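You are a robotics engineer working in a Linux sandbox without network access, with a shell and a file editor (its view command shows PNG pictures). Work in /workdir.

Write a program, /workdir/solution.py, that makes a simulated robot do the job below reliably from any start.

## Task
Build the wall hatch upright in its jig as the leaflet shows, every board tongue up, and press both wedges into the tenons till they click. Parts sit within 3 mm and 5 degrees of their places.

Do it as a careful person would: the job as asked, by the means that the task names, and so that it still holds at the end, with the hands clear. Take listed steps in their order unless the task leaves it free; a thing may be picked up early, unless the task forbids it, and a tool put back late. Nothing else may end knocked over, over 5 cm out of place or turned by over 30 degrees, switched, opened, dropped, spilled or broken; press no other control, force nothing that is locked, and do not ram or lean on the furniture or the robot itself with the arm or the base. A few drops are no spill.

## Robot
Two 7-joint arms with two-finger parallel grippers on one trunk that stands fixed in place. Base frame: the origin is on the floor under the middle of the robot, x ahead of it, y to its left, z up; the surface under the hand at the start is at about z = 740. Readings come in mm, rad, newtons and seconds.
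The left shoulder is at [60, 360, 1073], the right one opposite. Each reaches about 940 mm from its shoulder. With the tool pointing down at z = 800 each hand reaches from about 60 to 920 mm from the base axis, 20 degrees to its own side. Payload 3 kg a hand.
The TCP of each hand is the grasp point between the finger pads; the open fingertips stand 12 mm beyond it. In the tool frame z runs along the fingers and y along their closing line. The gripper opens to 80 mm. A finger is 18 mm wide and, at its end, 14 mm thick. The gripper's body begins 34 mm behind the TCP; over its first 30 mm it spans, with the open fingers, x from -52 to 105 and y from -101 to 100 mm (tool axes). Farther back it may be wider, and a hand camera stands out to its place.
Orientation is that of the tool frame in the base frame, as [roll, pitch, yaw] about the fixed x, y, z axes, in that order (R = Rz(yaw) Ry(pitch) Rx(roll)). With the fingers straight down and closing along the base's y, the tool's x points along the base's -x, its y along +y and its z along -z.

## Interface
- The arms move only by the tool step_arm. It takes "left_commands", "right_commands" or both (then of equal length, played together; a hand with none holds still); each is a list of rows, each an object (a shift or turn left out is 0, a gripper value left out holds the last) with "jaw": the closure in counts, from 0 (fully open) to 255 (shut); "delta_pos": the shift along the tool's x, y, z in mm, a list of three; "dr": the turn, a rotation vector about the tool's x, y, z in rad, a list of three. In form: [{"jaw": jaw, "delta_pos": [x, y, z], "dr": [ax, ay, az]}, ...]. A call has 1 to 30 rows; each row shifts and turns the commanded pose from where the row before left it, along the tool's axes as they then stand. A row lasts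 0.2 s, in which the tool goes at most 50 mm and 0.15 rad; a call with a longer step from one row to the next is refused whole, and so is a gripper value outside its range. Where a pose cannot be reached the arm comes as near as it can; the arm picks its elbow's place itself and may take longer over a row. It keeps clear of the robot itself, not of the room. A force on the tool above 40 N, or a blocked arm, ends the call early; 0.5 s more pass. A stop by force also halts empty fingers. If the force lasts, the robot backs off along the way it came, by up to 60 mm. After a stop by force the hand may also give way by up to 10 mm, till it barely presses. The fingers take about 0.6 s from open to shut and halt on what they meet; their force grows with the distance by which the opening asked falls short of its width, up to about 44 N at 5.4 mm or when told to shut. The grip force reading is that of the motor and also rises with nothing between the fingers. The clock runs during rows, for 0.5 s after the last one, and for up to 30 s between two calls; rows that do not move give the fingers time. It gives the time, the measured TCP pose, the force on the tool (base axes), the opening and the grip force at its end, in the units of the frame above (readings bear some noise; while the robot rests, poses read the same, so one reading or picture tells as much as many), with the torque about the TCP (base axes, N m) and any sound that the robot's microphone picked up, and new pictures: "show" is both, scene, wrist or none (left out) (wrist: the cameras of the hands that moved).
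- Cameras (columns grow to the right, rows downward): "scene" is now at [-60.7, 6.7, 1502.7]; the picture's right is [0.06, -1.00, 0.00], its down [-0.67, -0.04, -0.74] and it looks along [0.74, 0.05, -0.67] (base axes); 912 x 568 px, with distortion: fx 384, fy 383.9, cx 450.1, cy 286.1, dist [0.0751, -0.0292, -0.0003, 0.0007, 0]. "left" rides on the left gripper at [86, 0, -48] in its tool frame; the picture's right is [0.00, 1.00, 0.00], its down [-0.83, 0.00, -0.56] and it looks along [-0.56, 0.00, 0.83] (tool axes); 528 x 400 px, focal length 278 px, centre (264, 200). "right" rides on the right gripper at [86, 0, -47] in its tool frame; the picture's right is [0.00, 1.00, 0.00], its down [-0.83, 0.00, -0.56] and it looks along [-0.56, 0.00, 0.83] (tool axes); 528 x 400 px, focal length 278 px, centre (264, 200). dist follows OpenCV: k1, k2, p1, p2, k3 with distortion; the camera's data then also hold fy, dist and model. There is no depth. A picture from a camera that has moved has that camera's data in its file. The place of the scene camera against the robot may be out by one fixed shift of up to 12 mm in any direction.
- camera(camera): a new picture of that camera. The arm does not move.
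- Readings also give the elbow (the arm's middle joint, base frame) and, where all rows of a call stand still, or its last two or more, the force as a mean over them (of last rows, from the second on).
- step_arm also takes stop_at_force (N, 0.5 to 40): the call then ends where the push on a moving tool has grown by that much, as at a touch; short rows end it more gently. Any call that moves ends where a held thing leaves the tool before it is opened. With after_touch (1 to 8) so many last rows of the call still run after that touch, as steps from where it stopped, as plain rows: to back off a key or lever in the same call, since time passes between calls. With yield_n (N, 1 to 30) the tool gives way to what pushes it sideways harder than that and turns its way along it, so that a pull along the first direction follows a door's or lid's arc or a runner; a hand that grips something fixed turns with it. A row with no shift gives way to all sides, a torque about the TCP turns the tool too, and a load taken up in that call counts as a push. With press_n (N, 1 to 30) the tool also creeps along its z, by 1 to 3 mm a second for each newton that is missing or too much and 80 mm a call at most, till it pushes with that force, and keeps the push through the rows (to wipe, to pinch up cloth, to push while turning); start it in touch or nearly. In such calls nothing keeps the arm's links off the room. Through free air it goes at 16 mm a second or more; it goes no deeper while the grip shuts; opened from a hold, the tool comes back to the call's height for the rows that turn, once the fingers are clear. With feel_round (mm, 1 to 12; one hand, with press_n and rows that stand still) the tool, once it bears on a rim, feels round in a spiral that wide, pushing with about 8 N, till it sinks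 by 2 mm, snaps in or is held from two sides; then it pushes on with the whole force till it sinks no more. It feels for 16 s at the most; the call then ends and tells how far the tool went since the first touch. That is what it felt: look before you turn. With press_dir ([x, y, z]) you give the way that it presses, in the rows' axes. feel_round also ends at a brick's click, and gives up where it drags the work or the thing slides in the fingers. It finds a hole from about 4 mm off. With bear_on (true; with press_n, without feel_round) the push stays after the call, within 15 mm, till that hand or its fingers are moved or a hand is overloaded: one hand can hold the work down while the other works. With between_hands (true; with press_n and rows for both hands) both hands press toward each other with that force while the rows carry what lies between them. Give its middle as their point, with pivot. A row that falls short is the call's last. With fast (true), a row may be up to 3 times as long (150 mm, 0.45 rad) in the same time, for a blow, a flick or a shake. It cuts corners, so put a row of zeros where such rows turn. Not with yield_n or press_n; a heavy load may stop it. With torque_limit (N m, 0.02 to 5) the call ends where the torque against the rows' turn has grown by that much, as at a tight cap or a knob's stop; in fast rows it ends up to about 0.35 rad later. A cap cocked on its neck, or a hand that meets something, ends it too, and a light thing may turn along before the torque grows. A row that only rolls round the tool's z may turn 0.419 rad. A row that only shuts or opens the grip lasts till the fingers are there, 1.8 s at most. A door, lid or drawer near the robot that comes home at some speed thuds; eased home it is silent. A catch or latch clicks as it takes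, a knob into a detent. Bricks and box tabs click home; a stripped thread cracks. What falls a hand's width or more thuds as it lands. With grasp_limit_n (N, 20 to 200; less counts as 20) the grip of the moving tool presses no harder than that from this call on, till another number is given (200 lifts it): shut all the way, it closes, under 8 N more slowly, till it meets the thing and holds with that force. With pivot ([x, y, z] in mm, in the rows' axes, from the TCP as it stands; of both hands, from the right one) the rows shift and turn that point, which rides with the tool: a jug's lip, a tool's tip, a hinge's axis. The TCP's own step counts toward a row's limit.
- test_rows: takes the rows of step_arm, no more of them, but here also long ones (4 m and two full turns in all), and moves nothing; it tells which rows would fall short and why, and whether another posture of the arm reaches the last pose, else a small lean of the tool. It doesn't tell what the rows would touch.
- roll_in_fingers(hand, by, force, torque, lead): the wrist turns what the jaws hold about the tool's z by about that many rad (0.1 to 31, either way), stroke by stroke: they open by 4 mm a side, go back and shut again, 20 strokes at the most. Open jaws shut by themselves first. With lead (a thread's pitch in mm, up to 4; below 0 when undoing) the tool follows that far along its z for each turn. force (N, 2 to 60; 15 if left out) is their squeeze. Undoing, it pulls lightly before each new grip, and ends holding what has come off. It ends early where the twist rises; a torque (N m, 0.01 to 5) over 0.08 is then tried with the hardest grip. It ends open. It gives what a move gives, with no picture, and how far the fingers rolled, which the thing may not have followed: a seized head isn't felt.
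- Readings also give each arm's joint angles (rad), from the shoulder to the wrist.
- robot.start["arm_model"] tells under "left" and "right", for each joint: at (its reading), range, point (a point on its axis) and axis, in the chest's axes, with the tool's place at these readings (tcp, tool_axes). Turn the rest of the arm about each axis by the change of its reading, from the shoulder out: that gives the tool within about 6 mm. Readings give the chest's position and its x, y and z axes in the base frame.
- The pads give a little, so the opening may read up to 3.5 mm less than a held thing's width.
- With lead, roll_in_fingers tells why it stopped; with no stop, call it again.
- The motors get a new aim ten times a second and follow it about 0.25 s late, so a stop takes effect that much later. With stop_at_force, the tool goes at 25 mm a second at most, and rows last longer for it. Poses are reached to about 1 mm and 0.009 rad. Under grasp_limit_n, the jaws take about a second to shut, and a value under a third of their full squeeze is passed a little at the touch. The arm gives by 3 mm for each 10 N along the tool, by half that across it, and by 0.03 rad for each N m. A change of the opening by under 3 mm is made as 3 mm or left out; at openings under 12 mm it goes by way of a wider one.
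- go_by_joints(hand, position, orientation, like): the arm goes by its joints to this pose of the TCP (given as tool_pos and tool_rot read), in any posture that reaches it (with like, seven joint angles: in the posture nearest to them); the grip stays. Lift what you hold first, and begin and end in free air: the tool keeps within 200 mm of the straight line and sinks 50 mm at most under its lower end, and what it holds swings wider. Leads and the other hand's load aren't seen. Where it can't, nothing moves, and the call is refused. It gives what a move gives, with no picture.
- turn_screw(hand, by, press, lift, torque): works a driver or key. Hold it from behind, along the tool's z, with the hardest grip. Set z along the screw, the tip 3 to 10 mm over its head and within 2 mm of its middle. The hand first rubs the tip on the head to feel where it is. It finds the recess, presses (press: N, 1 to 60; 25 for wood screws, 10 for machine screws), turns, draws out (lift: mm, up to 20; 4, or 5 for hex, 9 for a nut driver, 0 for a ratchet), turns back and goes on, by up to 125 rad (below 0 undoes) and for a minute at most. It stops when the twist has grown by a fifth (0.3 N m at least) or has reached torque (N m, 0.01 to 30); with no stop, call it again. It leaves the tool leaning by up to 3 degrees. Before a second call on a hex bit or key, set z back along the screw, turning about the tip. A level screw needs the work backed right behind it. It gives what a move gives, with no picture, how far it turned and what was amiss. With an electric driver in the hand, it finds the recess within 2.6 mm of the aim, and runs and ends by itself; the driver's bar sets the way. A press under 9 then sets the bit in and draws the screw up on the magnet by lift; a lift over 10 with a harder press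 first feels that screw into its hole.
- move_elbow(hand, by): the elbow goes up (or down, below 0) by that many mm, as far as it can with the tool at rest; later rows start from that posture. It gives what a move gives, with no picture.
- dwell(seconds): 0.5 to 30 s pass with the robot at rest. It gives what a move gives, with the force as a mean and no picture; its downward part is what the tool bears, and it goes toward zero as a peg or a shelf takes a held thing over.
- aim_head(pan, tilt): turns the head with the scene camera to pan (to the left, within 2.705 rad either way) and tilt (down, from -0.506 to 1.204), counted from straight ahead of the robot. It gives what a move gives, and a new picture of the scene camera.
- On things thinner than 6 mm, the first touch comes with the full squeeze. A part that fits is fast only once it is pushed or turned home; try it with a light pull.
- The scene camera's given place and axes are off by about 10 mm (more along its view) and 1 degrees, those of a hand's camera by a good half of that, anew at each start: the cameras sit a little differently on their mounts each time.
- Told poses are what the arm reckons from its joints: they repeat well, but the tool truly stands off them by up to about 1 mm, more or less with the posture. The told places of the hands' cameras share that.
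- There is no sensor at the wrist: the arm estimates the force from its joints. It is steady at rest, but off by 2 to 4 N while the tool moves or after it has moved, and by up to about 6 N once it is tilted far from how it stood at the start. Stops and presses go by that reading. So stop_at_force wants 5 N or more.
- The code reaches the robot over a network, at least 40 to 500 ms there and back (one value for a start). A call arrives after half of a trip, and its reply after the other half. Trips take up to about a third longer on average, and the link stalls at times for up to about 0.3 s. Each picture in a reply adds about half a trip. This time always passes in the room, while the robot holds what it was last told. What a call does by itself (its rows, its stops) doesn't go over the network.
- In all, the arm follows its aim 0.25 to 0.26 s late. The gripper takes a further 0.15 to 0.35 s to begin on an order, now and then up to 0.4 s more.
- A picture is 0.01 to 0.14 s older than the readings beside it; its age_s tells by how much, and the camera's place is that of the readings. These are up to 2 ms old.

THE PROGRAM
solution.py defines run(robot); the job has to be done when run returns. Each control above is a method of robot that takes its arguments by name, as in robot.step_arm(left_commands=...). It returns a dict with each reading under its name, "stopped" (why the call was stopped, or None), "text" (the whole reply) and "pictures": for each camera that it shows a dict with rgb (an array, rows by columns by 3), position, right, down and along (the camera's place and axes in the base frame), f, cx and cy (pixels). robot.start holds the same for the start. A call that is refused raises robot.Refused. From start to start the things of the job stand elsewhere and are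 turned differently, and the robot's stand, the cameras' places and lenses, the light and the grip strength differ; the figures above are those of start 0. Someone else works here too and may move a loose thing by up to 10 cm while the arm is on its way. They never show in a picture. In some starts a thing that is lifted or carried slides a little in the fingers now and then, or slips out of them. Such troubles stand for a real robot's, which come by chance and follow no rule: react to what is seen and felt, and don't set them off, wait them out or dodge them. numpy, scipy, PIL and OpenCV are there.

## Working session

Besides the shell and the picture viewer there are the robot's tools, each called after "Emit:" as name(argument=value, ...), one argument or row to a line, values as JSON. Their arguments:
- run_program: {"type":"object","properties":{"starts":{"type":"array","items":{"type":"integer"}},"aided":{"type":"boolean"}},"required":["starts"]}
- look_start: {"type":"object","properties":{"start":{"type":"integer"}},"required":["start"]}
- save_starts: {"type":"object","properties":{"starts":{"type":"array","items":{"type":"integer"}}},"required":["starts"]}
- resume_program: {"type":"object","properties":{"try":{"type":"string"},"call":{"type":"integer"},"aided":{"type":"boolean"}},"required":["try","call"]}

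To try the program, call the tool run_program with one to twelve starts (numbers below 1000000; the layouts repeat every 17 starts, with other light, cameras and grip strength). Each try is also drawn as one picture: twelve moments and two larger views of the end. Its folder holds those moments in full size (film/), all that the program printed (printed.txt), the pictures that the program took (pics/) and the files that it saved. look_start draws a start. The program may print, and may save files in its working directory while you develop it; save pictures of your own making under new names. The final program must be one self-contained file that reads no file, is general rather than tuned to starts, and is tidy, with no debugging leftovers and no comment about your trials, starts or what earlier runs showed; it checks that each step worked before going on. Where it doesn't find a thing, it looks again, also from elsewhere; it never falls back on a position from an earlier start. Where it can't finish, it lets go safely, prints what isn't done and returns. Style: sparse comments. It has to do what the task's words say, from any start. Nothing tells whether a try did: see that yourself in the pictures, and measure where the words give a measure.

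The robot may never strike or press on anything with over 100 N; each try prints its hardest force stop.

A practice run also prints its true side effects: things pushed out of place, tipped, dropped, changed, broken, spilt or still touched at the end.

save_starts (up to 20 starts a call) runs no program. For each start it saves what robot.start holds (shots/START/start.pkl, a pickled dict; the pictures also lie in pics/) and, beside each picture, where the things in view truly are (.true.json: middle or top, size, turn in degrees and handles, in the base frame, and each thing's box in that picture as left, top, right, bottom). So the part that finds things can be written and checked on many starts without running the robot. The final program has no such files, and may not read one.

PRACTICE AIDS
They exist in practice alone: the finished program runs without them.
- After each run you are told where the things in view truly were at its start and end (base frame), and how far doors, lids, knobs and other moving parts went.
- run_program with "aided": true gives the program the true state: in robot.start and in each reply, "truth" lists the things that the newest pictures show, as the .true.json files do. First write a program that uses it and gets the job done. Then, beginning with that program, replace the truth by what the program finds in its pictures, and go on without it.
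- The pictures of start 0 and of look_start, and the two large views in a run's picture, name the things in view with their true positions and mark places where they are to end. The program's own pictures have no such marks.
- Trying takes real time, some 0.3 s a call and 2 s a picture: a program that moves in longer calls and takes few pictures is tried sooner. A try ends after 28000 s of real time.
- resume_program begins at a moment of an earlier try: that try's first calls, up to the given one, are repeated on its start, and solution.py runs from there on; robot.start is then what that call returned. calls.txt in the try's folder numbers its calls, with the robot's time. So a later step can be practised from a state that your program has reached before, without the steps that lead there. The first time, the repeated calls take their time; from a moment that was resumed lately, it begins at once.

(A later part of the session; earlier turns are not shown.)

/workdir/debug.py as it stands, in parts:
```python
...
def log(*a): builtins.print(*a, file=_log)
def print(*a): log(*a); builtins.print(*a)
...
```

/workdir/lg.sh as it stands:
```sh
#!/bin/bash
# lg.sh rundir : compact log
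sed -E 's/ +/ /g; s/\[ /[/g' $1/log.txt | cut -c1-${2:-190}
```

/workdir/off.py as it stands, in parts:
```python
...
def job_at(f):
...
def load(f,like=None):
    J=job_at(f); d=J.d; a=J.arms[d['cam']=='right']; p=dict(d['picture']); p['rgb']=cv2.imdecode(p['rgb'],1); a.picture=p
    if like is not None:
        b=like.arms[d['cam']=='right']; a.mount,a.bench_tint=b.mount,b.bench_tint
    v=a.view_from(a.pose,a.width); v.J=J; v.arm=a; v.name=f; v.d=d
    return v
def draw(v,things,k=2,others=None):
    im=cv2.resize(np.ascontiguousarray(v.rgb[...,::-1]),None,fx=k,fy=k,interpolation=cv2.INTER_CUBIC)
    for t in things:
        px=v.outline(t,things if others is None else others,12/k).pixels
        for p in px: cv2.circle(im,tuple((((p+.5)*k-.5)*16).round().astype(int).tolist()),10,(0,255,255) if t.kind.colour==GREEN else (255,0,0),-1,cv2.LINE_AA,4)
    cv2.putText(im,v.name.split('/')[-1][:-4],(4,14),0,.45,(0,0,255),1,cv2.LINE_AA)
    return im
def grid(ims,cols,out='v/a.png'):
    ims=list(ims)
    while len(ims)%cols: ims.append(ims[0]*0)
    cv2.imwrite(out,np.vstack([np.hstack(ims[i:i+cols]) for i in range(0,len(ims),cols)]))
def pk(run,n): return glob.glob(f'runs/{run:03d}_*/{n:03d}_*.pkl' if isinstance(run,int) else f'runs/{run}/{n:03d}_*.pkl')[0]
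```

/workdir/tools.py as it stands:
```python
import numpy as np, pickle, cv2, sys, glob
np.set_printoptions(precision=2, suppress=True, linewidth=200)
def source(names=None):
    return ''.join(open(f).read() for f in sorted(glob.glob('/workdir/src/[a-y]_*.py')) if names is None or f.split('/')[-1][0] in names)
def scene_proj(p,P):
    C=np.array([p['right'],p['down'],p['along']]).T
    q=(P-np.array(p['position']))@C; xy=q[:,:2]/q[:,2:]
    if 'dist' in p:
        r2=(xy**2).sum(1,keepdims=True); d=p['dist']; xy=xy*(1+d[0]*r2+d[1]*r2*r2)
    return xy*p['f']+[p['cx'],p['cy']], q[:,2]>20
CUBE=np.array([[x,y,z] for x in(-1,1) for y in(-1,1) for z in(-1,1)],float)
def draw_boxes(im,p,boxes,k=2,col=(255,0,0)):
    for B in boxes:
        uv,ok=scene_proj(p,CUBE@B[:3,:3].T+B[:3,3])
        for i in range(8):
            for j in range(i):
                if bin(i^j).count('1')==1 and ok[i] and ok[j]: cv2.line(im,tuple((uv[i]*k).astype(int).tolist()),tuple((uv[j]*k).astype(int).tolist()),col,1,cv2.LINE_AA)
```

Emit:
run_program(
  starts=[0,2,3,4,5,6,8,10],
  aided=true,
)

```text
start 0: the program ran to its end; ended at 1187 s after 616 calls; force stops 0; side effects: none; picture: runs/020_start0/film.png
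truly, at the start (base frame, mm): tongued rail middle [807.0, 203.0, 760.0], turned -5.0 degrees; grooved rail middle [801.0, 440.0, 757.0], turned 8.0 degrees; grooved stile middle [786.0, 277.0, 753.0], turned -89.0 degrees; grooved stile middle [835.0, 350.0, 753.0], turned -91.0 degrees; pale hatch board middle [645.0, -305.0, 769.0], turned -90.0 degrees; pale hatch board middle [695.0, -305.0, 769.0], turned -90.0 degrees; pale hatch board middle [795.0, -305.0, 769.0], turned -90.0 degrees; pale hatch board middle [845.0, -305.0, 769.0], turned -90.0 degrees; slotted hatch board middle [745.0, -305.0, 769.0], turned -90.0 degrees; pale hatch board middle [895.0, -305.0, 769.0], turned -90.0 degrees; tenon wedge middle [660.0, 25.0, 765.0], turned -90.0 degrees; tenon wedge middle [660.0, -25.0, 765.0], turned -90.0 degrees
truly, at the end (base frame, mm): tongued rail middle [785.0, 0.0, 772.0], turned -90.0 degrees; grooved rail middle [785.0, 0.0, 1020.0], turned -90.0 degrees; grooved stile middle [786.0, 112.0, 897.0], turned -90.0 degrees; grooved stile middle [785.0, -112.0, 897.0], turned 90.0 degrees; pale hatch board middle [786.0, 0.0, 843.0], turned 90.0 degrees; pale hatch board middle [786.0, 1.0, 807.0], turned 90.0 degrees; pale hatch board middle [785.0, 0.0, 879.0], turned 90.0 degrees; pale hatch board middle [785.0, 0.0, 915.0], turned -90.0 degrees; slotted hatch board middle [786.0, 0.0, 951.0], turned 90.0 degrees; pale hatch board middle [786.0, 0.0, 987.0], turned -90.0 degrees; tenon wedge middle [786.0, 116.0, 1036.0], turned -91.0 degrees; tenon wedge middle [785.0, -116.0, 1036.0], turned -90.0 degrees
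The hatch is built and both wedges have clicked.
calls 611 clock 1186.6 cpu 147 94:check_pick:lost track of a stile; 247:refused; 293:refused; 299:refused; 467:refused; 504:pick:lost track of a wedge; 577:refused

start 2: the program ran to its end; ended at 1112 s after 617 calls; force stops 0; side effects: none; picture: runs/020_start2/film.png
truly, at the start (base frame, mm): tongued rail middle [792.0, 208.0, 760.0], turned -3.0 degrees; grooved rail middle [812.0, 453.0, 757.0], turned 14.0 degrees; grooved stile middle [785.0, 274.0, 753.0], turned -90.0 degrees; grooved stile middle [832.0, 360.0, 753.0], turned -85.0 degrees; pale hatch board middle [645.0, -305.0, 769.0], turned -90.0 degrees; pale hatch board middle [695.0, -305.0, 769.0], turned -90.0 degrees; pale hatch board middle [795.0, -305.0, 769.0], turned -90.0 degrees; pale hatch board middle [845.0, -305.0, 769.0], turned -90.0 degrees; slotted hatch board middle [745.0, -305.0, 769.0], turned -90.0 degrees; pale hatch board middle [895.0, -305.0, 769.0], turned -90.0 degrees; tenon wedge middle [660.0, 25.0, 765.0], turned -90.0 degrees; tenon wedge middle [660.0, -25.0, 765.0], turned -90.0 degrees
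truly, at the end (base frame, mm): tongued rail middle [785.0, 0.0, 772.0], turned -90.0 degrees; grooved rail middle [786.0, 0.0, 1020.0], turned -90.0 degrees; grooved stile middle [786.0, 111.0, 896.0], turned -90.0 degrees; grooved stile middle [786.0, -112.0, 896.0], turned 90.0 degrees; pale hatch board middle [786.0, 0.0, 843.0], turned 90.0 degrees; pale hatch board middle [785.0, 0.0, 807.0], turned 90.0 degrees; pale hatch board middle [786.0, 0.0, 879.0], turned 90.0 degrees; pale hatch board middle [786.0, 0.0, 915.0], turned -90.0 degrees; slotted hatch board middle [786.0, 0.0, 951.0], turned 90.0 degrees; pale hatch board middle [786.0, 0.0, 987.0], turned -90.0 degrees; tenon wedge middle [786.0, 115.0, 1036.0], turned -90.0 degrees; tenon wedge middle [785.0, -116.0, 1036.0], turned -92.0 degrees
The hatch is built and both wedges have clicked.
calls 614 clock 1112.1 cpu 153 175:confirm:the right stile is not in its place; 322:refused; 328:refused; 491:check_pick:lost track of a grooved rail; 518:refused

start 3: the program ran to its end; ended at 705 s after 371 calls; force stops 0; side effects: none; picture: runs/020_start3/film.png
truly, at the start (base frame, mm): tongued rail middle [733.0, 212.0, 760.0], turned -4.0 degrees; grooved rail middle [752.0, 451.0, 757.0], turned -10.0 degrees; grooved stile middle [771.0, 276.0, 753.0], turned -90.0 degrees; grooved stile middle [766.0, 364.0, 753.0], turned -92.0 degrees; pale hatch board middle [645.0, -305.0, 769.0], turned -90.0 degrees; pale hatch board middle [695.0, -305.0, 769.0], turned -90.0 degrees; pale hatch board middle [795.0, -305.0, 769.0], turned -90.0 degrees; pale hatch board middle [845.0, -305.0, 769.0], turned -90.0 degrees; slotted hatch board middle [745.0, -305.0, 769.0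], turned -90.0 degrees; pale hatch board middle [895.0, -305.0, 769.0], turned -90.0 degrees; tenon wedge middle [660.0, 25.0, 765.0], turned -90.0 degrees; tenon wedge middle [660.0, -25.0, 765.0], turned -90.0 degrees
truly, at the end (base frame, mm): tongued rail middle [785.0, 0.0, 772.0], turned -90.0 degrees; grooved rail middle [752.0, 451.0, 757.0], turned -10.0 degrees; grooved stile middle [785.0, -112.0, 897.0], turned 90.0 degrees; grooved stile middle [785.0, 112.0, 897.0], turned -90.0 degrees; pale hatch board middle [785.0, 1.0, 843.0], turned 90.0 degrees; pale hatch board middle [785.0, 0.0, 807.0], turned 90.0 degrees; pale hatch board middle [809.0, -299.0, 766.0], turned -90.0 degrees; pale hatch board middle [845.0, -305.0, 769.0], turned -90.0 degrees; slotted hatch board middle [745.0, -305.0, 769.0], turned -90.0 degrees; pale hatch board middle [785.0, 0.0, 879.0], turned 90.0 degrees; tenon wedge middle [660.0, 25.0, 765.0], turned -90.0 degrees; tenon wedge middle [660.0, -25.0, 765.0], turned -90.0 degrees
Stopped, gave up on the pale board: no way to take a pale board to its place. Not done: board 4, board 5, board 6, top rail, left wedge, right wedge.
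calls 371 clock 704.8 cpu 109 267:BUMP stopped (right hand): the held thing lef; 267:insert:lost track of a pale board; 290:pick:lost track of a pale board; 366:pick:no way to take a pale board to its place; 366:pick:no way to take a pale board to its place; 366:pick:no way to take a pale board to its place; 366:pick:no way to take a pale board to its place; 366:pick:no way to take a pale board to its place; 366:pick:no way to take a pale board to its place; 366:pick:no way to take a pale board to its place; 366:pick:no way to take a pale board to its place; 366:pick:no way to take a pale board to its place; 366:pick:no way to take a pale board to its place; 366:pick:no way to take a pale board to its place

start 4: the program ran to its end; ended at 1069 s after 536 calls; force stops 0; side effects: none; picture: runs/020_start4/film.png
truly, at the start (base frame, mm): tongued rail middle [738.0, 192.0, 760.0], turned 14.0 degrees; grooved rail middle [758.0, 421.0, 757.0], turned 9.0 degrees; grooved stile middle [748.0, 279.0, 753.0], turned -87.0 degrees; grooved stile middle [778.0, 351.0, 753.0], turned -90.0 degrees; pale hatch board middle [645.0, -305.0, 769.0], turned -90.0 degrees; pale hatch board middle [695.0, -305.0, 769.0], turned -90.0 degrees; pale hatch board middle [795.0, -305.0, 769.0], turned -90.0 degrees; pale hatch board middle [845.0, -305.0, 769.0], turned -90.0 degrees; slotted hatch board middle [745.0, -305.0, 769.0], turned -90.0 degrees; pale hatch board middle [895.0, -305.0, 769.0], turned -90.0 degrees; tenon wedge middle [660.0, 25.0, 765.0], turned -90.0 degrees; tenon wedge middle [660.0, -25.0, 765.0], turned -90.0 degrees
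truly, at the end (base frame, mm): tongued rail middle [785.0, 0.0, 772.0], turned -90.0 degrees; grooved rail middle [785.0, 0.0, 1020.0], turned -90.0 degrees; grooved stile middle [785.0, 112.0, 896.0], turned -90.0 degrees; grooved stile middle [785.0, -112.0, 896.0], turned 90.0 degrees; pale hatch board middle [785.0, -1.0, 843.0], turned -90.0 degrees; pale hatch board middle [785.0, 0.0, 807.0], turned 90.0 degrees; pale hatch board middle [785.0, 0.0, 879.0], turned 90.0 degrees; pale hatch board middle [785.0, 0.0, 915.0], turned -90.0 degrees; slotted hatch board middle [785.0, 0.0, 951.0], turned 90.0 degrees; pale hatch board middle [785.0, 0.0, 987.0], turned -90.0 degrees; tenon wedge middle [785.0, 116.0, 1036.0], turned -91.0 degrees; tenon wedge middle [785.0, -116.0, 1036.0], turned -91.0 degrees
The hatch is built and both wedges have clicked.
calls 536 clock 1068.7 cpu 131

start 5: the program ran to its end; ended at 1006 s after 581 calls; force stops 0; side effects: none; picture: runs/020_start5/film.png
truly, at the start (base frame, mm): tongued rail middle [794.0, 198.0, 760.0], turned 2.0 degrees; grooved rail middle [735.0, 427.0, 757.0], turned 13.0 degrees; grooved stile middle [780.0, 264.0, 753.0], turned -92.0 degrees; grooved stile middle [781.0, 324.0, 753.0], turned -91.0 degrees; pale hatch board middle [645.0, -305.0, 769.0], turned -90.0 degrees; pale hatch board middle [695.0, -305.0, 769.0], turned -90.0 degrees; pale hatch board middle [795.0, -305.0, 769.0], turned -90.0 degrees; pale hatch board middle [845.0, -305.0, 769.0], turned -90.0 degrees; slotted hatch board middle [745.0, -305.0, 769.0], turned -90.0 degrees; pale hatch board middle [895.0, -305.0, 769.0], turned -90.0 degrees; tenon wedge middle [660.0, 25.0,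 765.0], turned -90.0 degrees; tenon wedge middle [660.0, -25.0, 765.0], turned -90.0 degrees
truly, at the end (base frame, mm): tongued rail middle [785.0, -1.0, 772.0], turned -90.0 degrees; grooved rail middle [785.0, -1.0, 1020.0], turned 90.0 degrees; grooved stile middle [785.0, -112.0, 896.0], turned 90.0 degrees; grooved stile middle [786.0, 111.0, 896.0], turned -90.0 degrees; pale hatch board middle [785.0, 0.0, 843.0], turned 90.0 degrees; pale hatch board middle [785.0, 0.0, 807.0], turned 90.0 degrees; pale hatch board middle [785.0, -1.0, 879.0], turned 90.0 degrees; pale hatch board middle [785.0, -1.0, 915.0], turned -90.0 degrees; slotted hatch board middle [785.0, -1.0, 951.0], turned 90.0 degrees; pale hatch board middle [786.0, -1.0, 987.0], turned -90.0 degrees; tenon wedge middle [786.0, 115.0, 1036.0], turned -89.0 degrees; tenon wedge middle [785.0, -116.0, 1036.0], turned -89.0 degrees
The hatch is built and both wedges have clicked.
calls 577 clock 1005.4 cpu 135 79:feel tongued rail; 158:refused; 279:refused; 324:refused; 409:refused

start 6: the program ran to its end; ended at 1298 s after 639 calls; force stops 0; side effects: none; picture: runs/020_start6/film.png
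truly, at the start (base frame, mm): tongued rail middle [787.0, 224.0, 760.0], turned -1.0 degrees; grooved rail middle [787.0, 427.0, 757.0], turned 8.0 degrees; grooved stile middle [778.0, 282.0, 753.0], turned -92.0 degrees; grooved stile middle [790.0, 354.0, 753.0], turned -87.0 degrees; pale hatch board middle [645.0, -305.0, 769.0], turned -90.0 degrees; pale hatch board middle [695.0, -305.0, 769.0], turned -90.0 degrees; pale hatch board middle [795.0, -305.0, 769.0], turned -90.0 degrees; pale hatch board middle [845.0, -305.0, 769.0], turned -90.0 degrees; slotted hatch board middle [745.0, -305.0, 769.0], turned -90.0 degrees; pale hatch board middle [895.0, -305.0, 769.0], turned -90.0 degrees; tenon wedge middle [660.0, 25.0, 765.0], turned -90.0 degrees; tenon wedge middle [660.0, -25.0, 765.0], turned -90.0 degrees
truly, at the end (base frame, mm): tongued rail middle [785.0, 0.0, 772.0], turned -90.0 degrees; grooved rail middle [785.0, 0.0, 1020.0], turned -90.0 degrees; grooved stile middle [785.0, 112.0, 896.0], turned -90.0 degrees; grooved stile middle [785.0, -112.0, 896.0], turned 90.0 degrees; pale hatch board middle [785.0, 0.0, 843.0], turned 90.0 degrees; pale hatch board middle [785.0, 0.0, 807.0], turned 90.0 degrees; pale hatch board middle [785.0, -1.0, 879.0], turned 90.0 degrees; pale hatch board middle [785.0, 0.0, 915.0], turned -90.0 degrees; slotted hatch board middle [785.0, 0.0, 951.0], turned 90.0 degrees; pale hatch board middle [785.0, 0.0, 987.0], turned -90.0 degrees; tenon wedge middle [660.0, 25.0, 765.0], turned -90.0 degrees; tenon wedge middle [768.0, -2.0, 759.0], turned -8.0 degrees
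Stopped, can not find the wedge. Not done: left wedge, right wedge.
calls 636 clock 1297.8 cpu 148 260:BUMP stopped (right hand): the held thing lef; 260:insert:lost track of a pale board; 362:refused; 447:refused; 453:refused; 495:BUMP stopped (right hand): the held thing lef; 495:insert:lost track of a wedge; 632:search:can not find the wedge

start 8: the program ran to its end; ended at 1173 s after 638 calls; force stops 0; side effects: none; picture: runs/020_start8/film.png
truly, at the start (base frame, mm): tongued rail middle [787.0, 197.0, 760.0], turned 1.0 degrees; grooved rail middle [809.0, 436.0, 757.0], turned 7.0 degrees; grooved stile middle [791.0, 263.0, 753.0], turned -84.0 degrees; grooved stile middle [778.0, 352.0, 753.0], turned -85.0 degrees; pale hatch board middle [645.0, -305.0, 769.0], turned -90.0 degrees; pale hatch board middle [695.0, -305.0, 769.0], turned -90.0 degrees; pale hatch board middle [795.0, -305.0, 769.0], turned -90.0 degrees; pale hatch board middle [845.0, -305.0, 769.0], turned -90.0 degrees; slotted hatch board middle [745.0, -305.0, 769.0], turned -90.0 degrees; pale hatch board middle [895.0, -305.0, 769.0], turned -90.0 degrees; tenon wedge middle [660.0, 25.0, 765.0], turned -90.0 degrees; tenon wedge middle [660.0, -25.0, 765.0], turned -90.0 degrees
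truly, at the end (base frame, mm): tongued rail middle [785.0, 0.0, 772.0], turned -90.0 degrees; grooved rail middle [785.0, 0.0, 1020.0], turned -90.0 degrees; grooved stile middle [785.0, -112.0, 896.0], turned 90.0 degrees; grooved stile middle [785.0, 112.0, 896.0], turned -90.0 degrees; pale hatch board middle [785.0, 0.0, 843.0], turned 90.0 degrees; pale hatch board middle [785.0, -1.0, 807.0], turned 90.0 degrees; pale hatch board middle [785.0, -1.0, 879.0], turned 90.0 degrees; pale hatch board middle [785.0, 0.0, 915.0], turned -90.0 degrees; slotted hatch board middle [785.0, -1.0, 951.0], turned 90.0 degrees; pale hatch board middle [785.0, 0.0, 987.0], turned -90.0 degrees; tenon wedge middle [785.0, 116.0, 1036.0], turned -89.0 degrees; tenon wedge middle [785.0, -116.0, 1036.0], turned -91.0 degrees
The hatch is built and both wedges have clicked.
calls 636 clock 1172.5 cpu 152 270:refused; 363:refused; 506:check_pick:lost track of a wedge; 535:check_pick:lost track of a wedge; 561:check_pick:lost track of a wedge; 598:measure:can not make out the wedge in the left hand; 605:measure:can not make out the wedge in the left hand

start 10: the program ran to its end; ended at 1229 s after 674 calls; force stops 0; side effects: none; picture: runs/020_start10/film.png
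truly, at the start (base frame, mm): tongued rail middle [734.0, 207.0, 760.0], turned 4.0 degrees; grooved rail middle [780.0, 441.0, 757.0], turned -17.0 degrees; grooved stile middle [733.0, 277.0, 753.0], turned -87.0 degrees; grooved stile middle [738.0, 346.0, 753.0], turned -90.0 degrees; pale hatch board middle [645.0, -305.0, 769.0], turned -90.0 degrees; pale hatch board middle [695.0, -305.0, 769.0], turned -90.0 degrees; pale hatch board middle [795.0, -305.0, 769.0], turned -90.0 degrees; pale hatch board middle [845.0, -305.0, 769.0], turned -90.0 degrees; slotted hatch board middle [745.0, -305.0, 769.0], turned -90.0 degrees; pale hatch board middle [895.0, -305.0, 769.0], turned -90.0 degrees; tenon wedge middle [660.0, 25.0, 765.0], turned -90.0 degrees; tenon wedge middle [660.0, -25.0, 765.0], turned -90.0 degrees
truly, at the end (base frame, mm): tongued rail middle [785.0, 0.0, 772.0], turned -90.0 degrees; grooved rail middle [785.0, 0.0, 1020.0], turned -90.0 degrees; grooved stile middle [785.0, -112.0, 897.0], turned 90.0 degrees; grooved stile middle [785.0, 112.0, 897.0], turned -90.0 degrees; pale hatch board middle [785.0, 0.0, 915.0], turned 90.0 degrees; pale hatch board middle [785.0, 0.0, 987.0], turned -90.0 degrees; pale hatch board middle [785.0, -1.0, 807.0], turned 90.0 degrees; pale hatch board middle [785.0, 0.0, 843.0], turned -90.0 degrees; slotted hatch board middle [785.0, 0.0, 951.0], turned 90.0 degrees; pale hatch board middle [785.0, 0.0, 879.0], turned 90.0 degrees; tenon wedge middle [785.0, 116.0, 1036.0], turned -89.0 degrees; tenon wedge middle [785.0, -116.0, 1036.0], turned -88.0 degrees
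The hatch is built and both wedges have clicked.
calls 672 clock 1229.1 cpu 165 104:refused; 184:pick:lost track of a pale board; 207:refused; 643:feel wedge
```

```bash
cd /workdir; sort -k3 -n mem.txt | tail -2; awk '{print $2}' mem.txt | uniq -c | head; cat > lc.sh <<'E'
#!/bin/bash
# lc.sh run from to : compact log between call numbers
./lg.sh runs/$1 ${4:-200} | sed -E 's/ \[[-0-9. ]+\]( *$| \{)/\2/' | awk -v a=$2 -v b=$3 '{n=($1==">"||$1=="="||$1=="!!")?$2:$1; if(n~/^[0-9]+$/ && $2!="views") c=n+0; if(c>=a&&c<=b) print}'
E
chmod +x lc.sh; ./lc.sh 020_start3 255 371 | grep -v "shot" | awk '!/go_b/ || /stopped/ || NR<20' | cut -c1-220 | head -120
```

```text
20:30:33 24 2927 374.88
20:28:48 24 2940.12 374.252
      4 0
      2 12
     53 24
     19 21
      1 18
      8 15
      3 12
      1 9
      1 6
      6 3sed: -e expression #1, char 29: invalid reference \2 on 's' command's RHS
```

```bash
cd /workdir && cat > lc.py <<'E'
#!/usr/bin/env python
# lc.py run from to [g]: compact log between call numbers; g keeps joint moves
import sys,re
run,a,b=sys.argv[1],int(sys.argv[2]),int(sys.argv[3]); c=0; last=None; rep=0
for l in open(f'/workdir/runs/{run}/log.txt'):
    l=re.sub(r' +',' ',l).replace('[ ','[').strip(); w=l.split()
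    if not w: continue
    n=w[1] if w[0] in('>','=','!!') and len(w)>1 else w[0]
    if n.isdigit() and w[1:2]!=['views']: c=int(n)
    if not a<=c<=b: continue
    if len(sys.argv)<5 and (' shot ' in l or 'go_b' in l and '{' not in l): continue
    l=re.sub(r' \[(-?[\d.]+ *){7}\]','',l)
    if l==last: continue
    last=l; print(l[:230])
E
chmod +x lc.py; ./lc.py 020_start3 255 366 | head -120
```

```text
255 487.5 r step [795.3, -299.1, 829.8] w 20.9 [-1.8, -1.9, -0.5]
> 255 check_pick right pale board[795. -305. 765.9]
1 views pale board[794. -305. 766.4] E(447 0.61 0.35 1.00)
257 488.9 r step [794.3, -299.0, 829.8] w 20.9 [-1.5, -0.8, -1.1]
258 491.9 r step [794.2, -298.8, 775.5] w 20.9 [-1.5, -1.5, -0.9]
259 493.2 r step [794.5, -298.8, 775.6] w 11.5 [0.2, -1.7, -1.1]
260 495.2 r step [793.8, -298.8, 830.2] w 11.5 [-2.3, -2.1, -2.4]
> 260 measure right [] {}
2 views pale board[793.7 -304.6 821.3] E(673 0.63 0.57 0.99)
in hand change pale board[793.7 -304.6 821.3] 0.9s
truth pale hatch board [794.0, -305.0, 824.0] -90.0 1
> 266 insert right board 3 . [0. 0. 0.] 0
267 507.8 r go_b [792.9, -305.5, 844.6] w 0.0 [-3.4, -0.9, 0.5] {'stopped (right hand)': 'the held thing left the tool; the commanded pose is now the measured one'}
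!! 267 insert Lost lost track of a pale board
> 267 search [[[pale board]]]
270 512.6 r step [707.9, -311.5, 1005.5] w 79.9 [-1.7, 0.1, -2.1]
4 views slotted board[745.4 -305.1 765.7] E(902 0.58 0.56 1.00)
4 views pale board[842.4 -305.3 766.9] E(584 0.52 0.24 1.00)
4 views pale board[895.2 -305.5 765.3] E(544 0.57 0.20 1.00)
4 views wedge[660.5 24.7 764. ] E(13 nan nan 0.83)
4 views wedge[660.3 -25.1 765. ] E(41 0.65 0.63 0.81)
4 views grooved rail[752.6 450.9 755.9] E(6 nan nan nan)
> 278 find_missing [. . . ..4] [[[pale board]]]
4 views pale board[643.8 -302.9 766.7] E(-1004 0.07 0.06 0.86)
4 views pale board[695.9 -306.8 766.9] E(-831 0.07 0.03 0.80)
4 views pale board[792. -304.7 772.9] E(-264 0.19 0.16 1.00)
4 views pale board[895.3 -305.7 765.1] E(545 0.57 0.20 1.00)
4 views pale board[784.7 0.4 877.1] E(11 0.35 nan 0.85)
4 views pale board[805.8 -299.4 766.3] E(984 0.60 0.58 1.00)
4 views pale board[805.7 -299.3 766.2] E(998 0.59 0.57 1.00)
4 views pale board[805.8 -299.3 766.2] E(996 0.60 0.56 1.00)
4 views pale board[805.2 -299.5 768.9] E(382 0.34 0.43 0.94)
4 views pale board[805.7 -299.3 766.1] E(997 0.59 0.56 1.00)
> 278 pick [board 3]
284 542.6 r step [784.4, -39.9, 938.0] w 20.9 [-0.7, 0.2, -0.3]
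> 284 check_pick right pale board[784.7 0.4 877.1]
1 views pale board[784.5 0.3 873.1] E(384 0.61 nan 0.79)
286 544.0 r step [784.8, -39.8, 934.3] w 20.9 [-1.0, -0.3, -0.9]
287 547.0 r step [784.5, -39.4, 879.1] w 20.9 [-2.0, 0.4, -0.1]
288 548.4 r step [784.5, -39.4, 879.2] w 0.0 [-1.8, 0.1, 0.0]
289 549.6 r step [784.5, -39.5, 879.2] w 20.9 [-1.7, 0.3, 0.2]
290 551.1 r step [784.5, -39.6, 934.6] w 20.9 [-1.2, -0.8, -0.7]
!! 290 pick Lost lost track of a pale board
> 290 search [[[pale board]]]
304 579.0 r step [703.6, -0.4, 984.3] w 79.9 [-2.6, 0.4, -0.2]
8 views slotted board[745.7 -305.1 765.1] E(974 0.65 0.55 0.98)
8 views pale board[843.2 -304.6 763.7] E(549 0.63 0.46 0.99)
8 views wedge[659.6 24.6 764.7] E(104 0.58 0.60 0.90)
8 views wedge[659.9 -24.6 764.7] E(98 0.62 0.58 0.87)
8 views grooved rail[751.7 452.3 756.5] E(194 0.57 0.57 1.00)
8 views pale board[805.7 -298.7 766.1] E(1066 0.67 0.41 0.98)
> 314 find_missing [. . . ..8] [[[pale board]]]
8 views pale board[644. -305.6 765.1] E(-315 0.11 0.17 0.91)
8 views pale board[695.5 -303.3 766.8] E(-415 0.12 0.09 0.84)
8 views pale board[797. -305.6 774. ] E(-151 0.19 0.09 1.00)
8 views pale board[895.8 -305.3 763. ] E(569 0.52 0.38 1.00)
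> 314 pick [board 3]
318 606.4 r step [896.1, -323.1, 826.3] w 29.2 [-0.3, -1.6, 0.1]
> 318 check_pick right pale board[895.8 -305.3 763. ]
1 views pale board[895.6 -305.1 765.1] E(549 0.68 0.12 1.00)
320 607.8 r step [895.9, -323.1, 828.6] w 29.2 [-1.2, 0.2, -0.2]
321 610.9 r step [895.7, -323.2, 773.6] w 29.2 [-0.5, -0.9, 0.8]
322 612.6 r step [891.7, -323.2, 772.2] w 12.2 [-17.0, -0.2, 1.4]
323 614.5 r step [895.4, -322.7, 828.3] w 11.5 [-1.8, 0.3, -2.5]
> 323 measure right [] {}
2 views pale board[897.4 -304.6 820.3] E(684 0.58 0.72 0.99)
in hand change pale board[897.4 -304.6 820.3] 0.2s
truth pale hatch board [897.0, -305.0, 823.0] -92.0 16
> 327 hand_over right [board 3]
334 637.7 l step [678.2, 98.4, 1108.7] w 56.5 [-0.6, 1.6, 3.0]
> 334 measure right [] {'stay': True}
2 views pale board[681.6 66.7 1031. ] E(649 0.54 0.73 1.00)
in hand change pale board[681.6 66.7 1031. ] 0.1s
truth pale hatch board [681.0, 64.0, 1032.0] -35.0 68
337 639.4 l step [678.4, 98.4, 1108.5] w 56.5 [-0.8, 1.0, 2.1]
338 642.5 l step [657.6, 84.0, 1059.4] w 56.5 [0.0, 3.0, 0.4]
339 644.3 l step [657.6, 84.0, 1059.5] w 41.0 [-0.5, 3.0, 0.8]
340 645.6 r step [692.9, 51.8, 1023.0] w 26.6 [-1.6, -0.1, -0.8]
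341 647.0 r step [687.6, -2.1, 1033.5] w 26.6 [-1.1, -0.6, -0.7]
> 341 measure left [] {}
2 views pale board[680.3 66.7 1031.7] E(704 0.55 nan 1.00)
in hand change pale board[680.3 66.7 1031.7] 0.2s
truth pale hatch board [681.0, 64.0, 1032.0] -34.0 68
> 343 insert left board 3 . [0. 0. 0.] 40
> 348 measure left [[stile[784.7 111.9 894.3] stile[784.4 -111.2 894.8]] 0.8] {}
351 666.5 r step [690.6, -106.9, 1200.3] w 79.9 [-1.1, 1.1, -1.3]
3 views pale board[745.2 2.2 1026.2] E(682 0.67 0.50 0.98)
in hand change pale board[745.2 2.2 1026.2] 2.2s
truth pale hatch board [745.0, 1.0, 1029.0] 90.0 0
356 674.7 l step [737.2, -40.0, 1028.6] w 41.0 [0.3, 0.0, -5.0]
357 677.2 l step [777.3, -39.8, 1027.2] w 41.0 [1.1, -0.4, -2.9]
358 678.7 l step [777.3, -39.8, 1011.1] w 41.0 [2.1, -1.4, -2.7]
= 358 lower left 1011.2 9 -> -0.1
> 358 measure left [[stile[784.8 112. 894.3] stile[784.8 -111.2 894.8]]] {'stay': True}
2 views pale board[784.5 -0.1 1009.4] E(456 0.74 nan 0.99)
in hand change pale board[784.5 -0.1 1009.4] 0.1s
truth pale hatch board [785.0, 0.0, 1012.0] 90.0 0
361 684.0 l step [777.3, -40.1, 918.7] w 41.0 [-0.1, -1.1, -1.7]
= 361 lower left 918.2 16 -> 0.5
= 361 enter left board 3 878.2 40 -> True
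362 685.2 l step [777.3, -40.1, 918.6] w 52.9 [0.2, -1.3, -2.2]
363 686.5 l step [735.1, -55.4, 918.6] w 52.9 [0.7, -0.5, -1.2]
> 363 confirm board 3 pale board[785.3 0.9 876. ] right False
> 363 locate_seated pale board[785.3 0.9 876. ] [stile[784.8 112. 894.3] stile[785. -110.9 894.8]] right
2 views pale board[786.6 1.1 874.5] E(124 0.38 nan 1.00)
PLACED board 3 cpu 105
> 366 pick [board 4]
!! 366 pick Trouble no way to take a pale board to its place
> 366 pick [board 4]
!! 366 pick Trouble no way to take a pale board to its place
> 366 pick [board 4]
!! 366 pick Trouble no way to take a pale board to its place
> 366 pick [board 4]
!! 366 pick Trouble no way to take a pale board to its place
> 366 pick [board 4]
!! 366 pick Trouble no way to take a pale board to its place
> 366 pick [board 4]
!! 366 pick Trouble no way to take a pale board to its place
> 366 pick [board 4]
!! 366 pick Trouble no way to take a pale board to its place
```

```bash
cd /workdir && cat > sh.py <<'E'
#!/usr/bin/env python
# sh.py run cols scale n... [@n: draw the things as known at that shot]
from off import *
run,cols,k=sys.argv[1],int(sys.argv[2]),float(sys.argv[3])
at=[a for a in sys.argv[4:] if a[0]=='@']; ns=[int(a) for a in sys.argv[4:] if a[0] not in '@-']
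if '-r' in sys.argv: ns=[n for n in range(ns[0],ns[1]+1) if glob.glob(f'runs/{run}/{n:03d}_*.pkl')]
J=job_at(pk(run,int(at[0][1:]))) if at else None
views=[load(pk(run,n)) for n in ns]
grid([draw(v,[] if '-n' in sys.argv else (J or v.J).things,k) for v in views],cols)
E
chmod +x sh.py; ./sh.py 020_start3 3 1.2 268 278 319 -r -n; python - <<'E'
import cv2,subprocess
a=cv2.imread('/workdir/v/a.png'); print(a.shape)
E
ls runs/020_start3 | grep pkl | awk -F_ '$1>265' | tr '\n' ' '
```

```text
(960, 1902, 3)
266_left.pkl 271_right.pkl 274_right.pkl 276_right.pkl 278_right.pkl 285_right.pkl 295_left.pkl 297_left.pkl 299_left.pkl 302_left.pkl 305_right.pkl 309_right.pkl 311_right.pkl 314_right.pkl 319_right.pkl 324_right.pkl 327_left.pkl 335_right.pkl 336_left.pkl 342_left.pkl 343_right.pkl 349_left.pkl 352_right.pkl 355_right.pkl 359_left.pkl 360_right.pkl 364_right.pkl 366_right.pkl 
```

View /workdir/v/a.png

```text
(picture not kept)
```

```bash
cd /workdir && ./lc.py 020_start6 255 290 | head -50; echo; ./lc.py 020_start6 480 636 | grep -v " step " | head -70
```

```text
2 views pale board[794.9 -305.5 820.1] E(712 0.73 0.62 0.97)
in hand change pale board[794.9 -305.5 820.1] 1.6s
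truth pale hatch board [795.0, -305.0, 823.0] -90.0 0
> 259 insert right board 3 . [0. 0. 0.] 0
260 547.6 r go_b [804.8, -303.2, 860.9] w 0.0 [0.0, -0.1, 1.1] {'stopped (right hand)': 'the held thing left the tool; the commanded pose is now the measured one'}
!! 260 insert Lost lost track of a pale board
> 260 search [[[pale board]]]
265 562.2 r step [726.2, -307.2, 994.0] w 79.6 [1.5, 2.0, -1.3]
4 views slotted board[744.8 -304.9 766.5] E(1362 0.60 0.56 1.00)
4 views pale board[844.9 -304.9 765.3] E(1087 0.72 0.38 0.83)
4 views pale board[894.4 -304.5 765.7] E(938 0.63 0.37 0.97)
4 views wedge[659.7 24.7 764.6] E(23 0.80 nan 1.00)
4 views wedge[659.4 -25.2 764.7] E(23 0.70 nan 0.96)
4 views grooved rail[786.8 426.1 756.6] E(-5 nan nan nan)
> 273 find_missing [. . . ..4] [[[pale board]]]
4 views pale board[645.1 -302.3 766. ] E(-1152 0.06 0.02 0.88)
4 views pale board[697. -307.5 768.7] E(-806 0.08 0.02 0.76)
4 views pale board[796.7 -309. 768. ] E(598 0.53 0.24 1.00)
> 273 pick [board 3]
275 581.9 r step [797.4, -302.4, 831.7] w 20.7 [-0.6, -2.7, 0.2]
> 275 check_pick right pale board[796.7 -309. 768. ]
1 views pale board[800.7 -309.7 766.8] E(143 0.42 0.36 1.00)
277 583.7 r step [801.2, -303.4, 830.4] w 20.7 [-1.3, -1.4, 0.2]
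278 587.0 r step [801.3, -303.0, 775.0] w 20.7 [-0.5, -2.2, 0.7]
279 588.5 r step [796.7, -303.0, 772.8] w 11.5 [-12.6, -1.5, 1.2]
280 590.5 r step [800.8, -303.5, 830.4] w 11.5 [0.5, -0.2, -1.7]
> 280 measure right [] {}
2 views pale board[801. -310.8 825.9] E(599 0.70 0.52 0.98)
in hand change pale board[801. -310.8 825.9] 0.2s
truth pale hatch board [801.0, -309.0, 829.0] -90.0 4
> 284 insert right board 3 . [0. 0. 0.] 20
> 290 measure right [[stile[785.5 111.8 893.7] stile[785.9 -112.5 895.1]] 0.8] {}

1 views grooved rail[786. -0.2 1019.6] E(335 0.50 0.62 1.00)
PLACED top rail cpu 120
> 483 pick [left wedge right wedge]
> 486 check_pick right wedge[659.4 -25.2 764.7]
1 views wedge[660.2 -25. 765.1] E(41 0.71 0.69 1.00)
> 491 measure right [] {}
1 views wedge[660.6 -24.7 819.8] E(64 0.84 0.81 1.00)
in hand change wedge[660.6 -24.7 819.8] 0.0s
truth tenon wedge [661.0, -25.0, 820.0] -90.0 0
> 492 insert right right wedge . [0. 0. 0.] 0
495 1010.0 r go_b [742.0, 37.5, 1096.5] w 0.0 [2.6, -3.4, -1.4] {'heard': 'thud, thud, thud', 'stopped (right hand)': 'the held thing left the tool; the commanded pose is now the measured one'}
!! 495 insert Lost lost track of a wedge
> 495 search [[[wedge]] [[wedge]]]
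8 views wedge[660.3 25.1 764.5] E(115 0.63 0.65 0.94)
> 520 find_missing [. . . ..8] [[[wedge]] [[wedge]]]
8 views wedge[658.8 -23.4 765.7] E(3 0.29 0.25 0.00)
8 views wedge[785.7 116.2 1035.4] E(0 nan nan nan)
8 views wedge[786.1 -116.3 1036.2] E(0 nan nan nan)
8 views wedge[659.2 24.5 764.8] E(117 0.63 0.62 0.94)
> 541 find_missing [. . . ..8] [[[wedge]] [[wedge]]]
8 views wedge[659.5 -24.7 764.6] E(-19 0.22 0.09 0.00)
8 views wedge[785.7 116.2 1035.4] E(0 nan nan nan)
8 views wedge[786.1 -116.3 1036.2] E(0 nan nan nan)
3 views wedge[659.9 24.3 764.7] E(3 nan nan nan)
> 555 find_missing [. . .] [[[wedge]] [[wedge]]]
3 views wedge[660.3 -25.3 765.4] E(0 nan nan nan)
3 views wedge[785.7 116.2 1035.4] E(0 nan nan nan)
3 views wedge[786.1 -116.3 1036.2] E(0 nan nan nan)
8 views wedge[659.4 24.3 764.7] E(125 0.64 0.65 0.98)
> 580 find_missing [. . . ..8] [[[wedge]] [[wedge]]]
8 views wedge[659.4 -26.3 766. ] E(-6 0.26 0.16 0.00)
8 views wedge[785.7 116.2 1035.4] E(0 nan nan nan)
8 views wedge[786.1 -116.3 1036.2] E(0 nan nan nan)
3 views wedge[660.4 24.7 764.8] E(10 nan nan 1.00)
> 595 find_missing [. . .] [[[wedge]] [[wedge]]]
3 views wedge[660.8 -24.6 765.8] E(-7 nan nan 0.00)
3 views wedge[785.7 116.2 1035.4] E(0 nan nan nan)
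3 views wedge[786.1 -116.3 1036.2] E(0 nan nan nan)
4 views wedge[660.2 24.7 764.8] E(4 nan nan nan)
> 605 find_missing [. . . ..4] [[[wedge]] [[wedge]]]
4 views wedge[660.1 -25.3 765.3] E(-7 nan nan nan)
4 views wedge[785.7 116.2 1035.4] E(0 nan nan nan)
4 views wedge[786.1 -116.3 1036.2] E(0 nan nan nan)
3 views wedge[660.4 24.7 764.8] E(0 nan nan nan)
> 612 find_missing [. . .] [[[wedge]] [[wedge]]]
3 views wedge[660.3 -25.3 765.4] E(0 nan nan nan)
3 views wedge[785.7 116.2 1035.4] E(0 nan nan nan)
3 views wedge[786.1 -116.3 1036.2] E(0 nan nan nan)
4 views wedge[660.4 24.7 764.8] E(0 nan nan nan)
> 622 find_missing [. . . ..4] [[[wedge]] [[wedge]]]
4 views wedge[660.3 -25.3 765.4] E(0 nan nan nan)
4 views wedge[785.7 116.2 1035.4] E(0 nan nan nan)
4 views wedge[786.1 -116.3 1036.2] E(0 nan nan nan)
4 views wedge[660.4 24.7 764.8] E(0 nan nan nan)
> 632 find_missing [. . . ..4] [[[wedge]] [[wedge]]]
4 views wedge[660.3 -25.3 765.4] E(0 nan nan nan)
4 views wedge[785.7 116.2 1035.4] E(0 nan nan nan)
4 views wedge[786.1 -116.3 1036.2] E(0 nan nan nan)
!! 632 search Unfinishable can not find the wedge
Stopped, can not find the wedge. Not done: left wedge, right wedge.
> 632 let_go
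calls 636 clock 1297.8 cpu 148 260:BUMP stopped (right hand): the held thing lef; 260:insert:lost track of a pale board; 362:refused; 447:refused; 453:refused; 495:BUMP stopped (right hand): the held thing lef; 495:insert:lost tra
```

```bash
cd /workdir && ./sh.py 020_start6 4 1 496 520 -r -n; grep -h "go_b" runs/020_start6/log.txt | sed -E 's/ +/ /g' | awk '$1>=492 && $1<=495' | cut -c1-150
```

```text
 493 1006.7 r go_b [633.4, 48.6, 863.8] w 12.3 [1.0, -0.3, -0.3] [ 0.34 0.68 0.29 1.73 0.05 0.58 -1.25] 
 494 1008.3 r go_b [629.4, 194.3, 1117.8] w 12.3 [0.9, 0.4, -0.4] [ 0.38 0.56 0.46 1.41 0.1 0.7 -1.61] 
 495 1010.0 r go_b [742.0, 37.5, 1096.5] w 0.0 [2.6, -3.4, -1.4] [ 0.32 0.65 0.26 1.17 0.06 1.05 -1.42] {'heard': 'thud, thud, thud', 'stopped (right 
```

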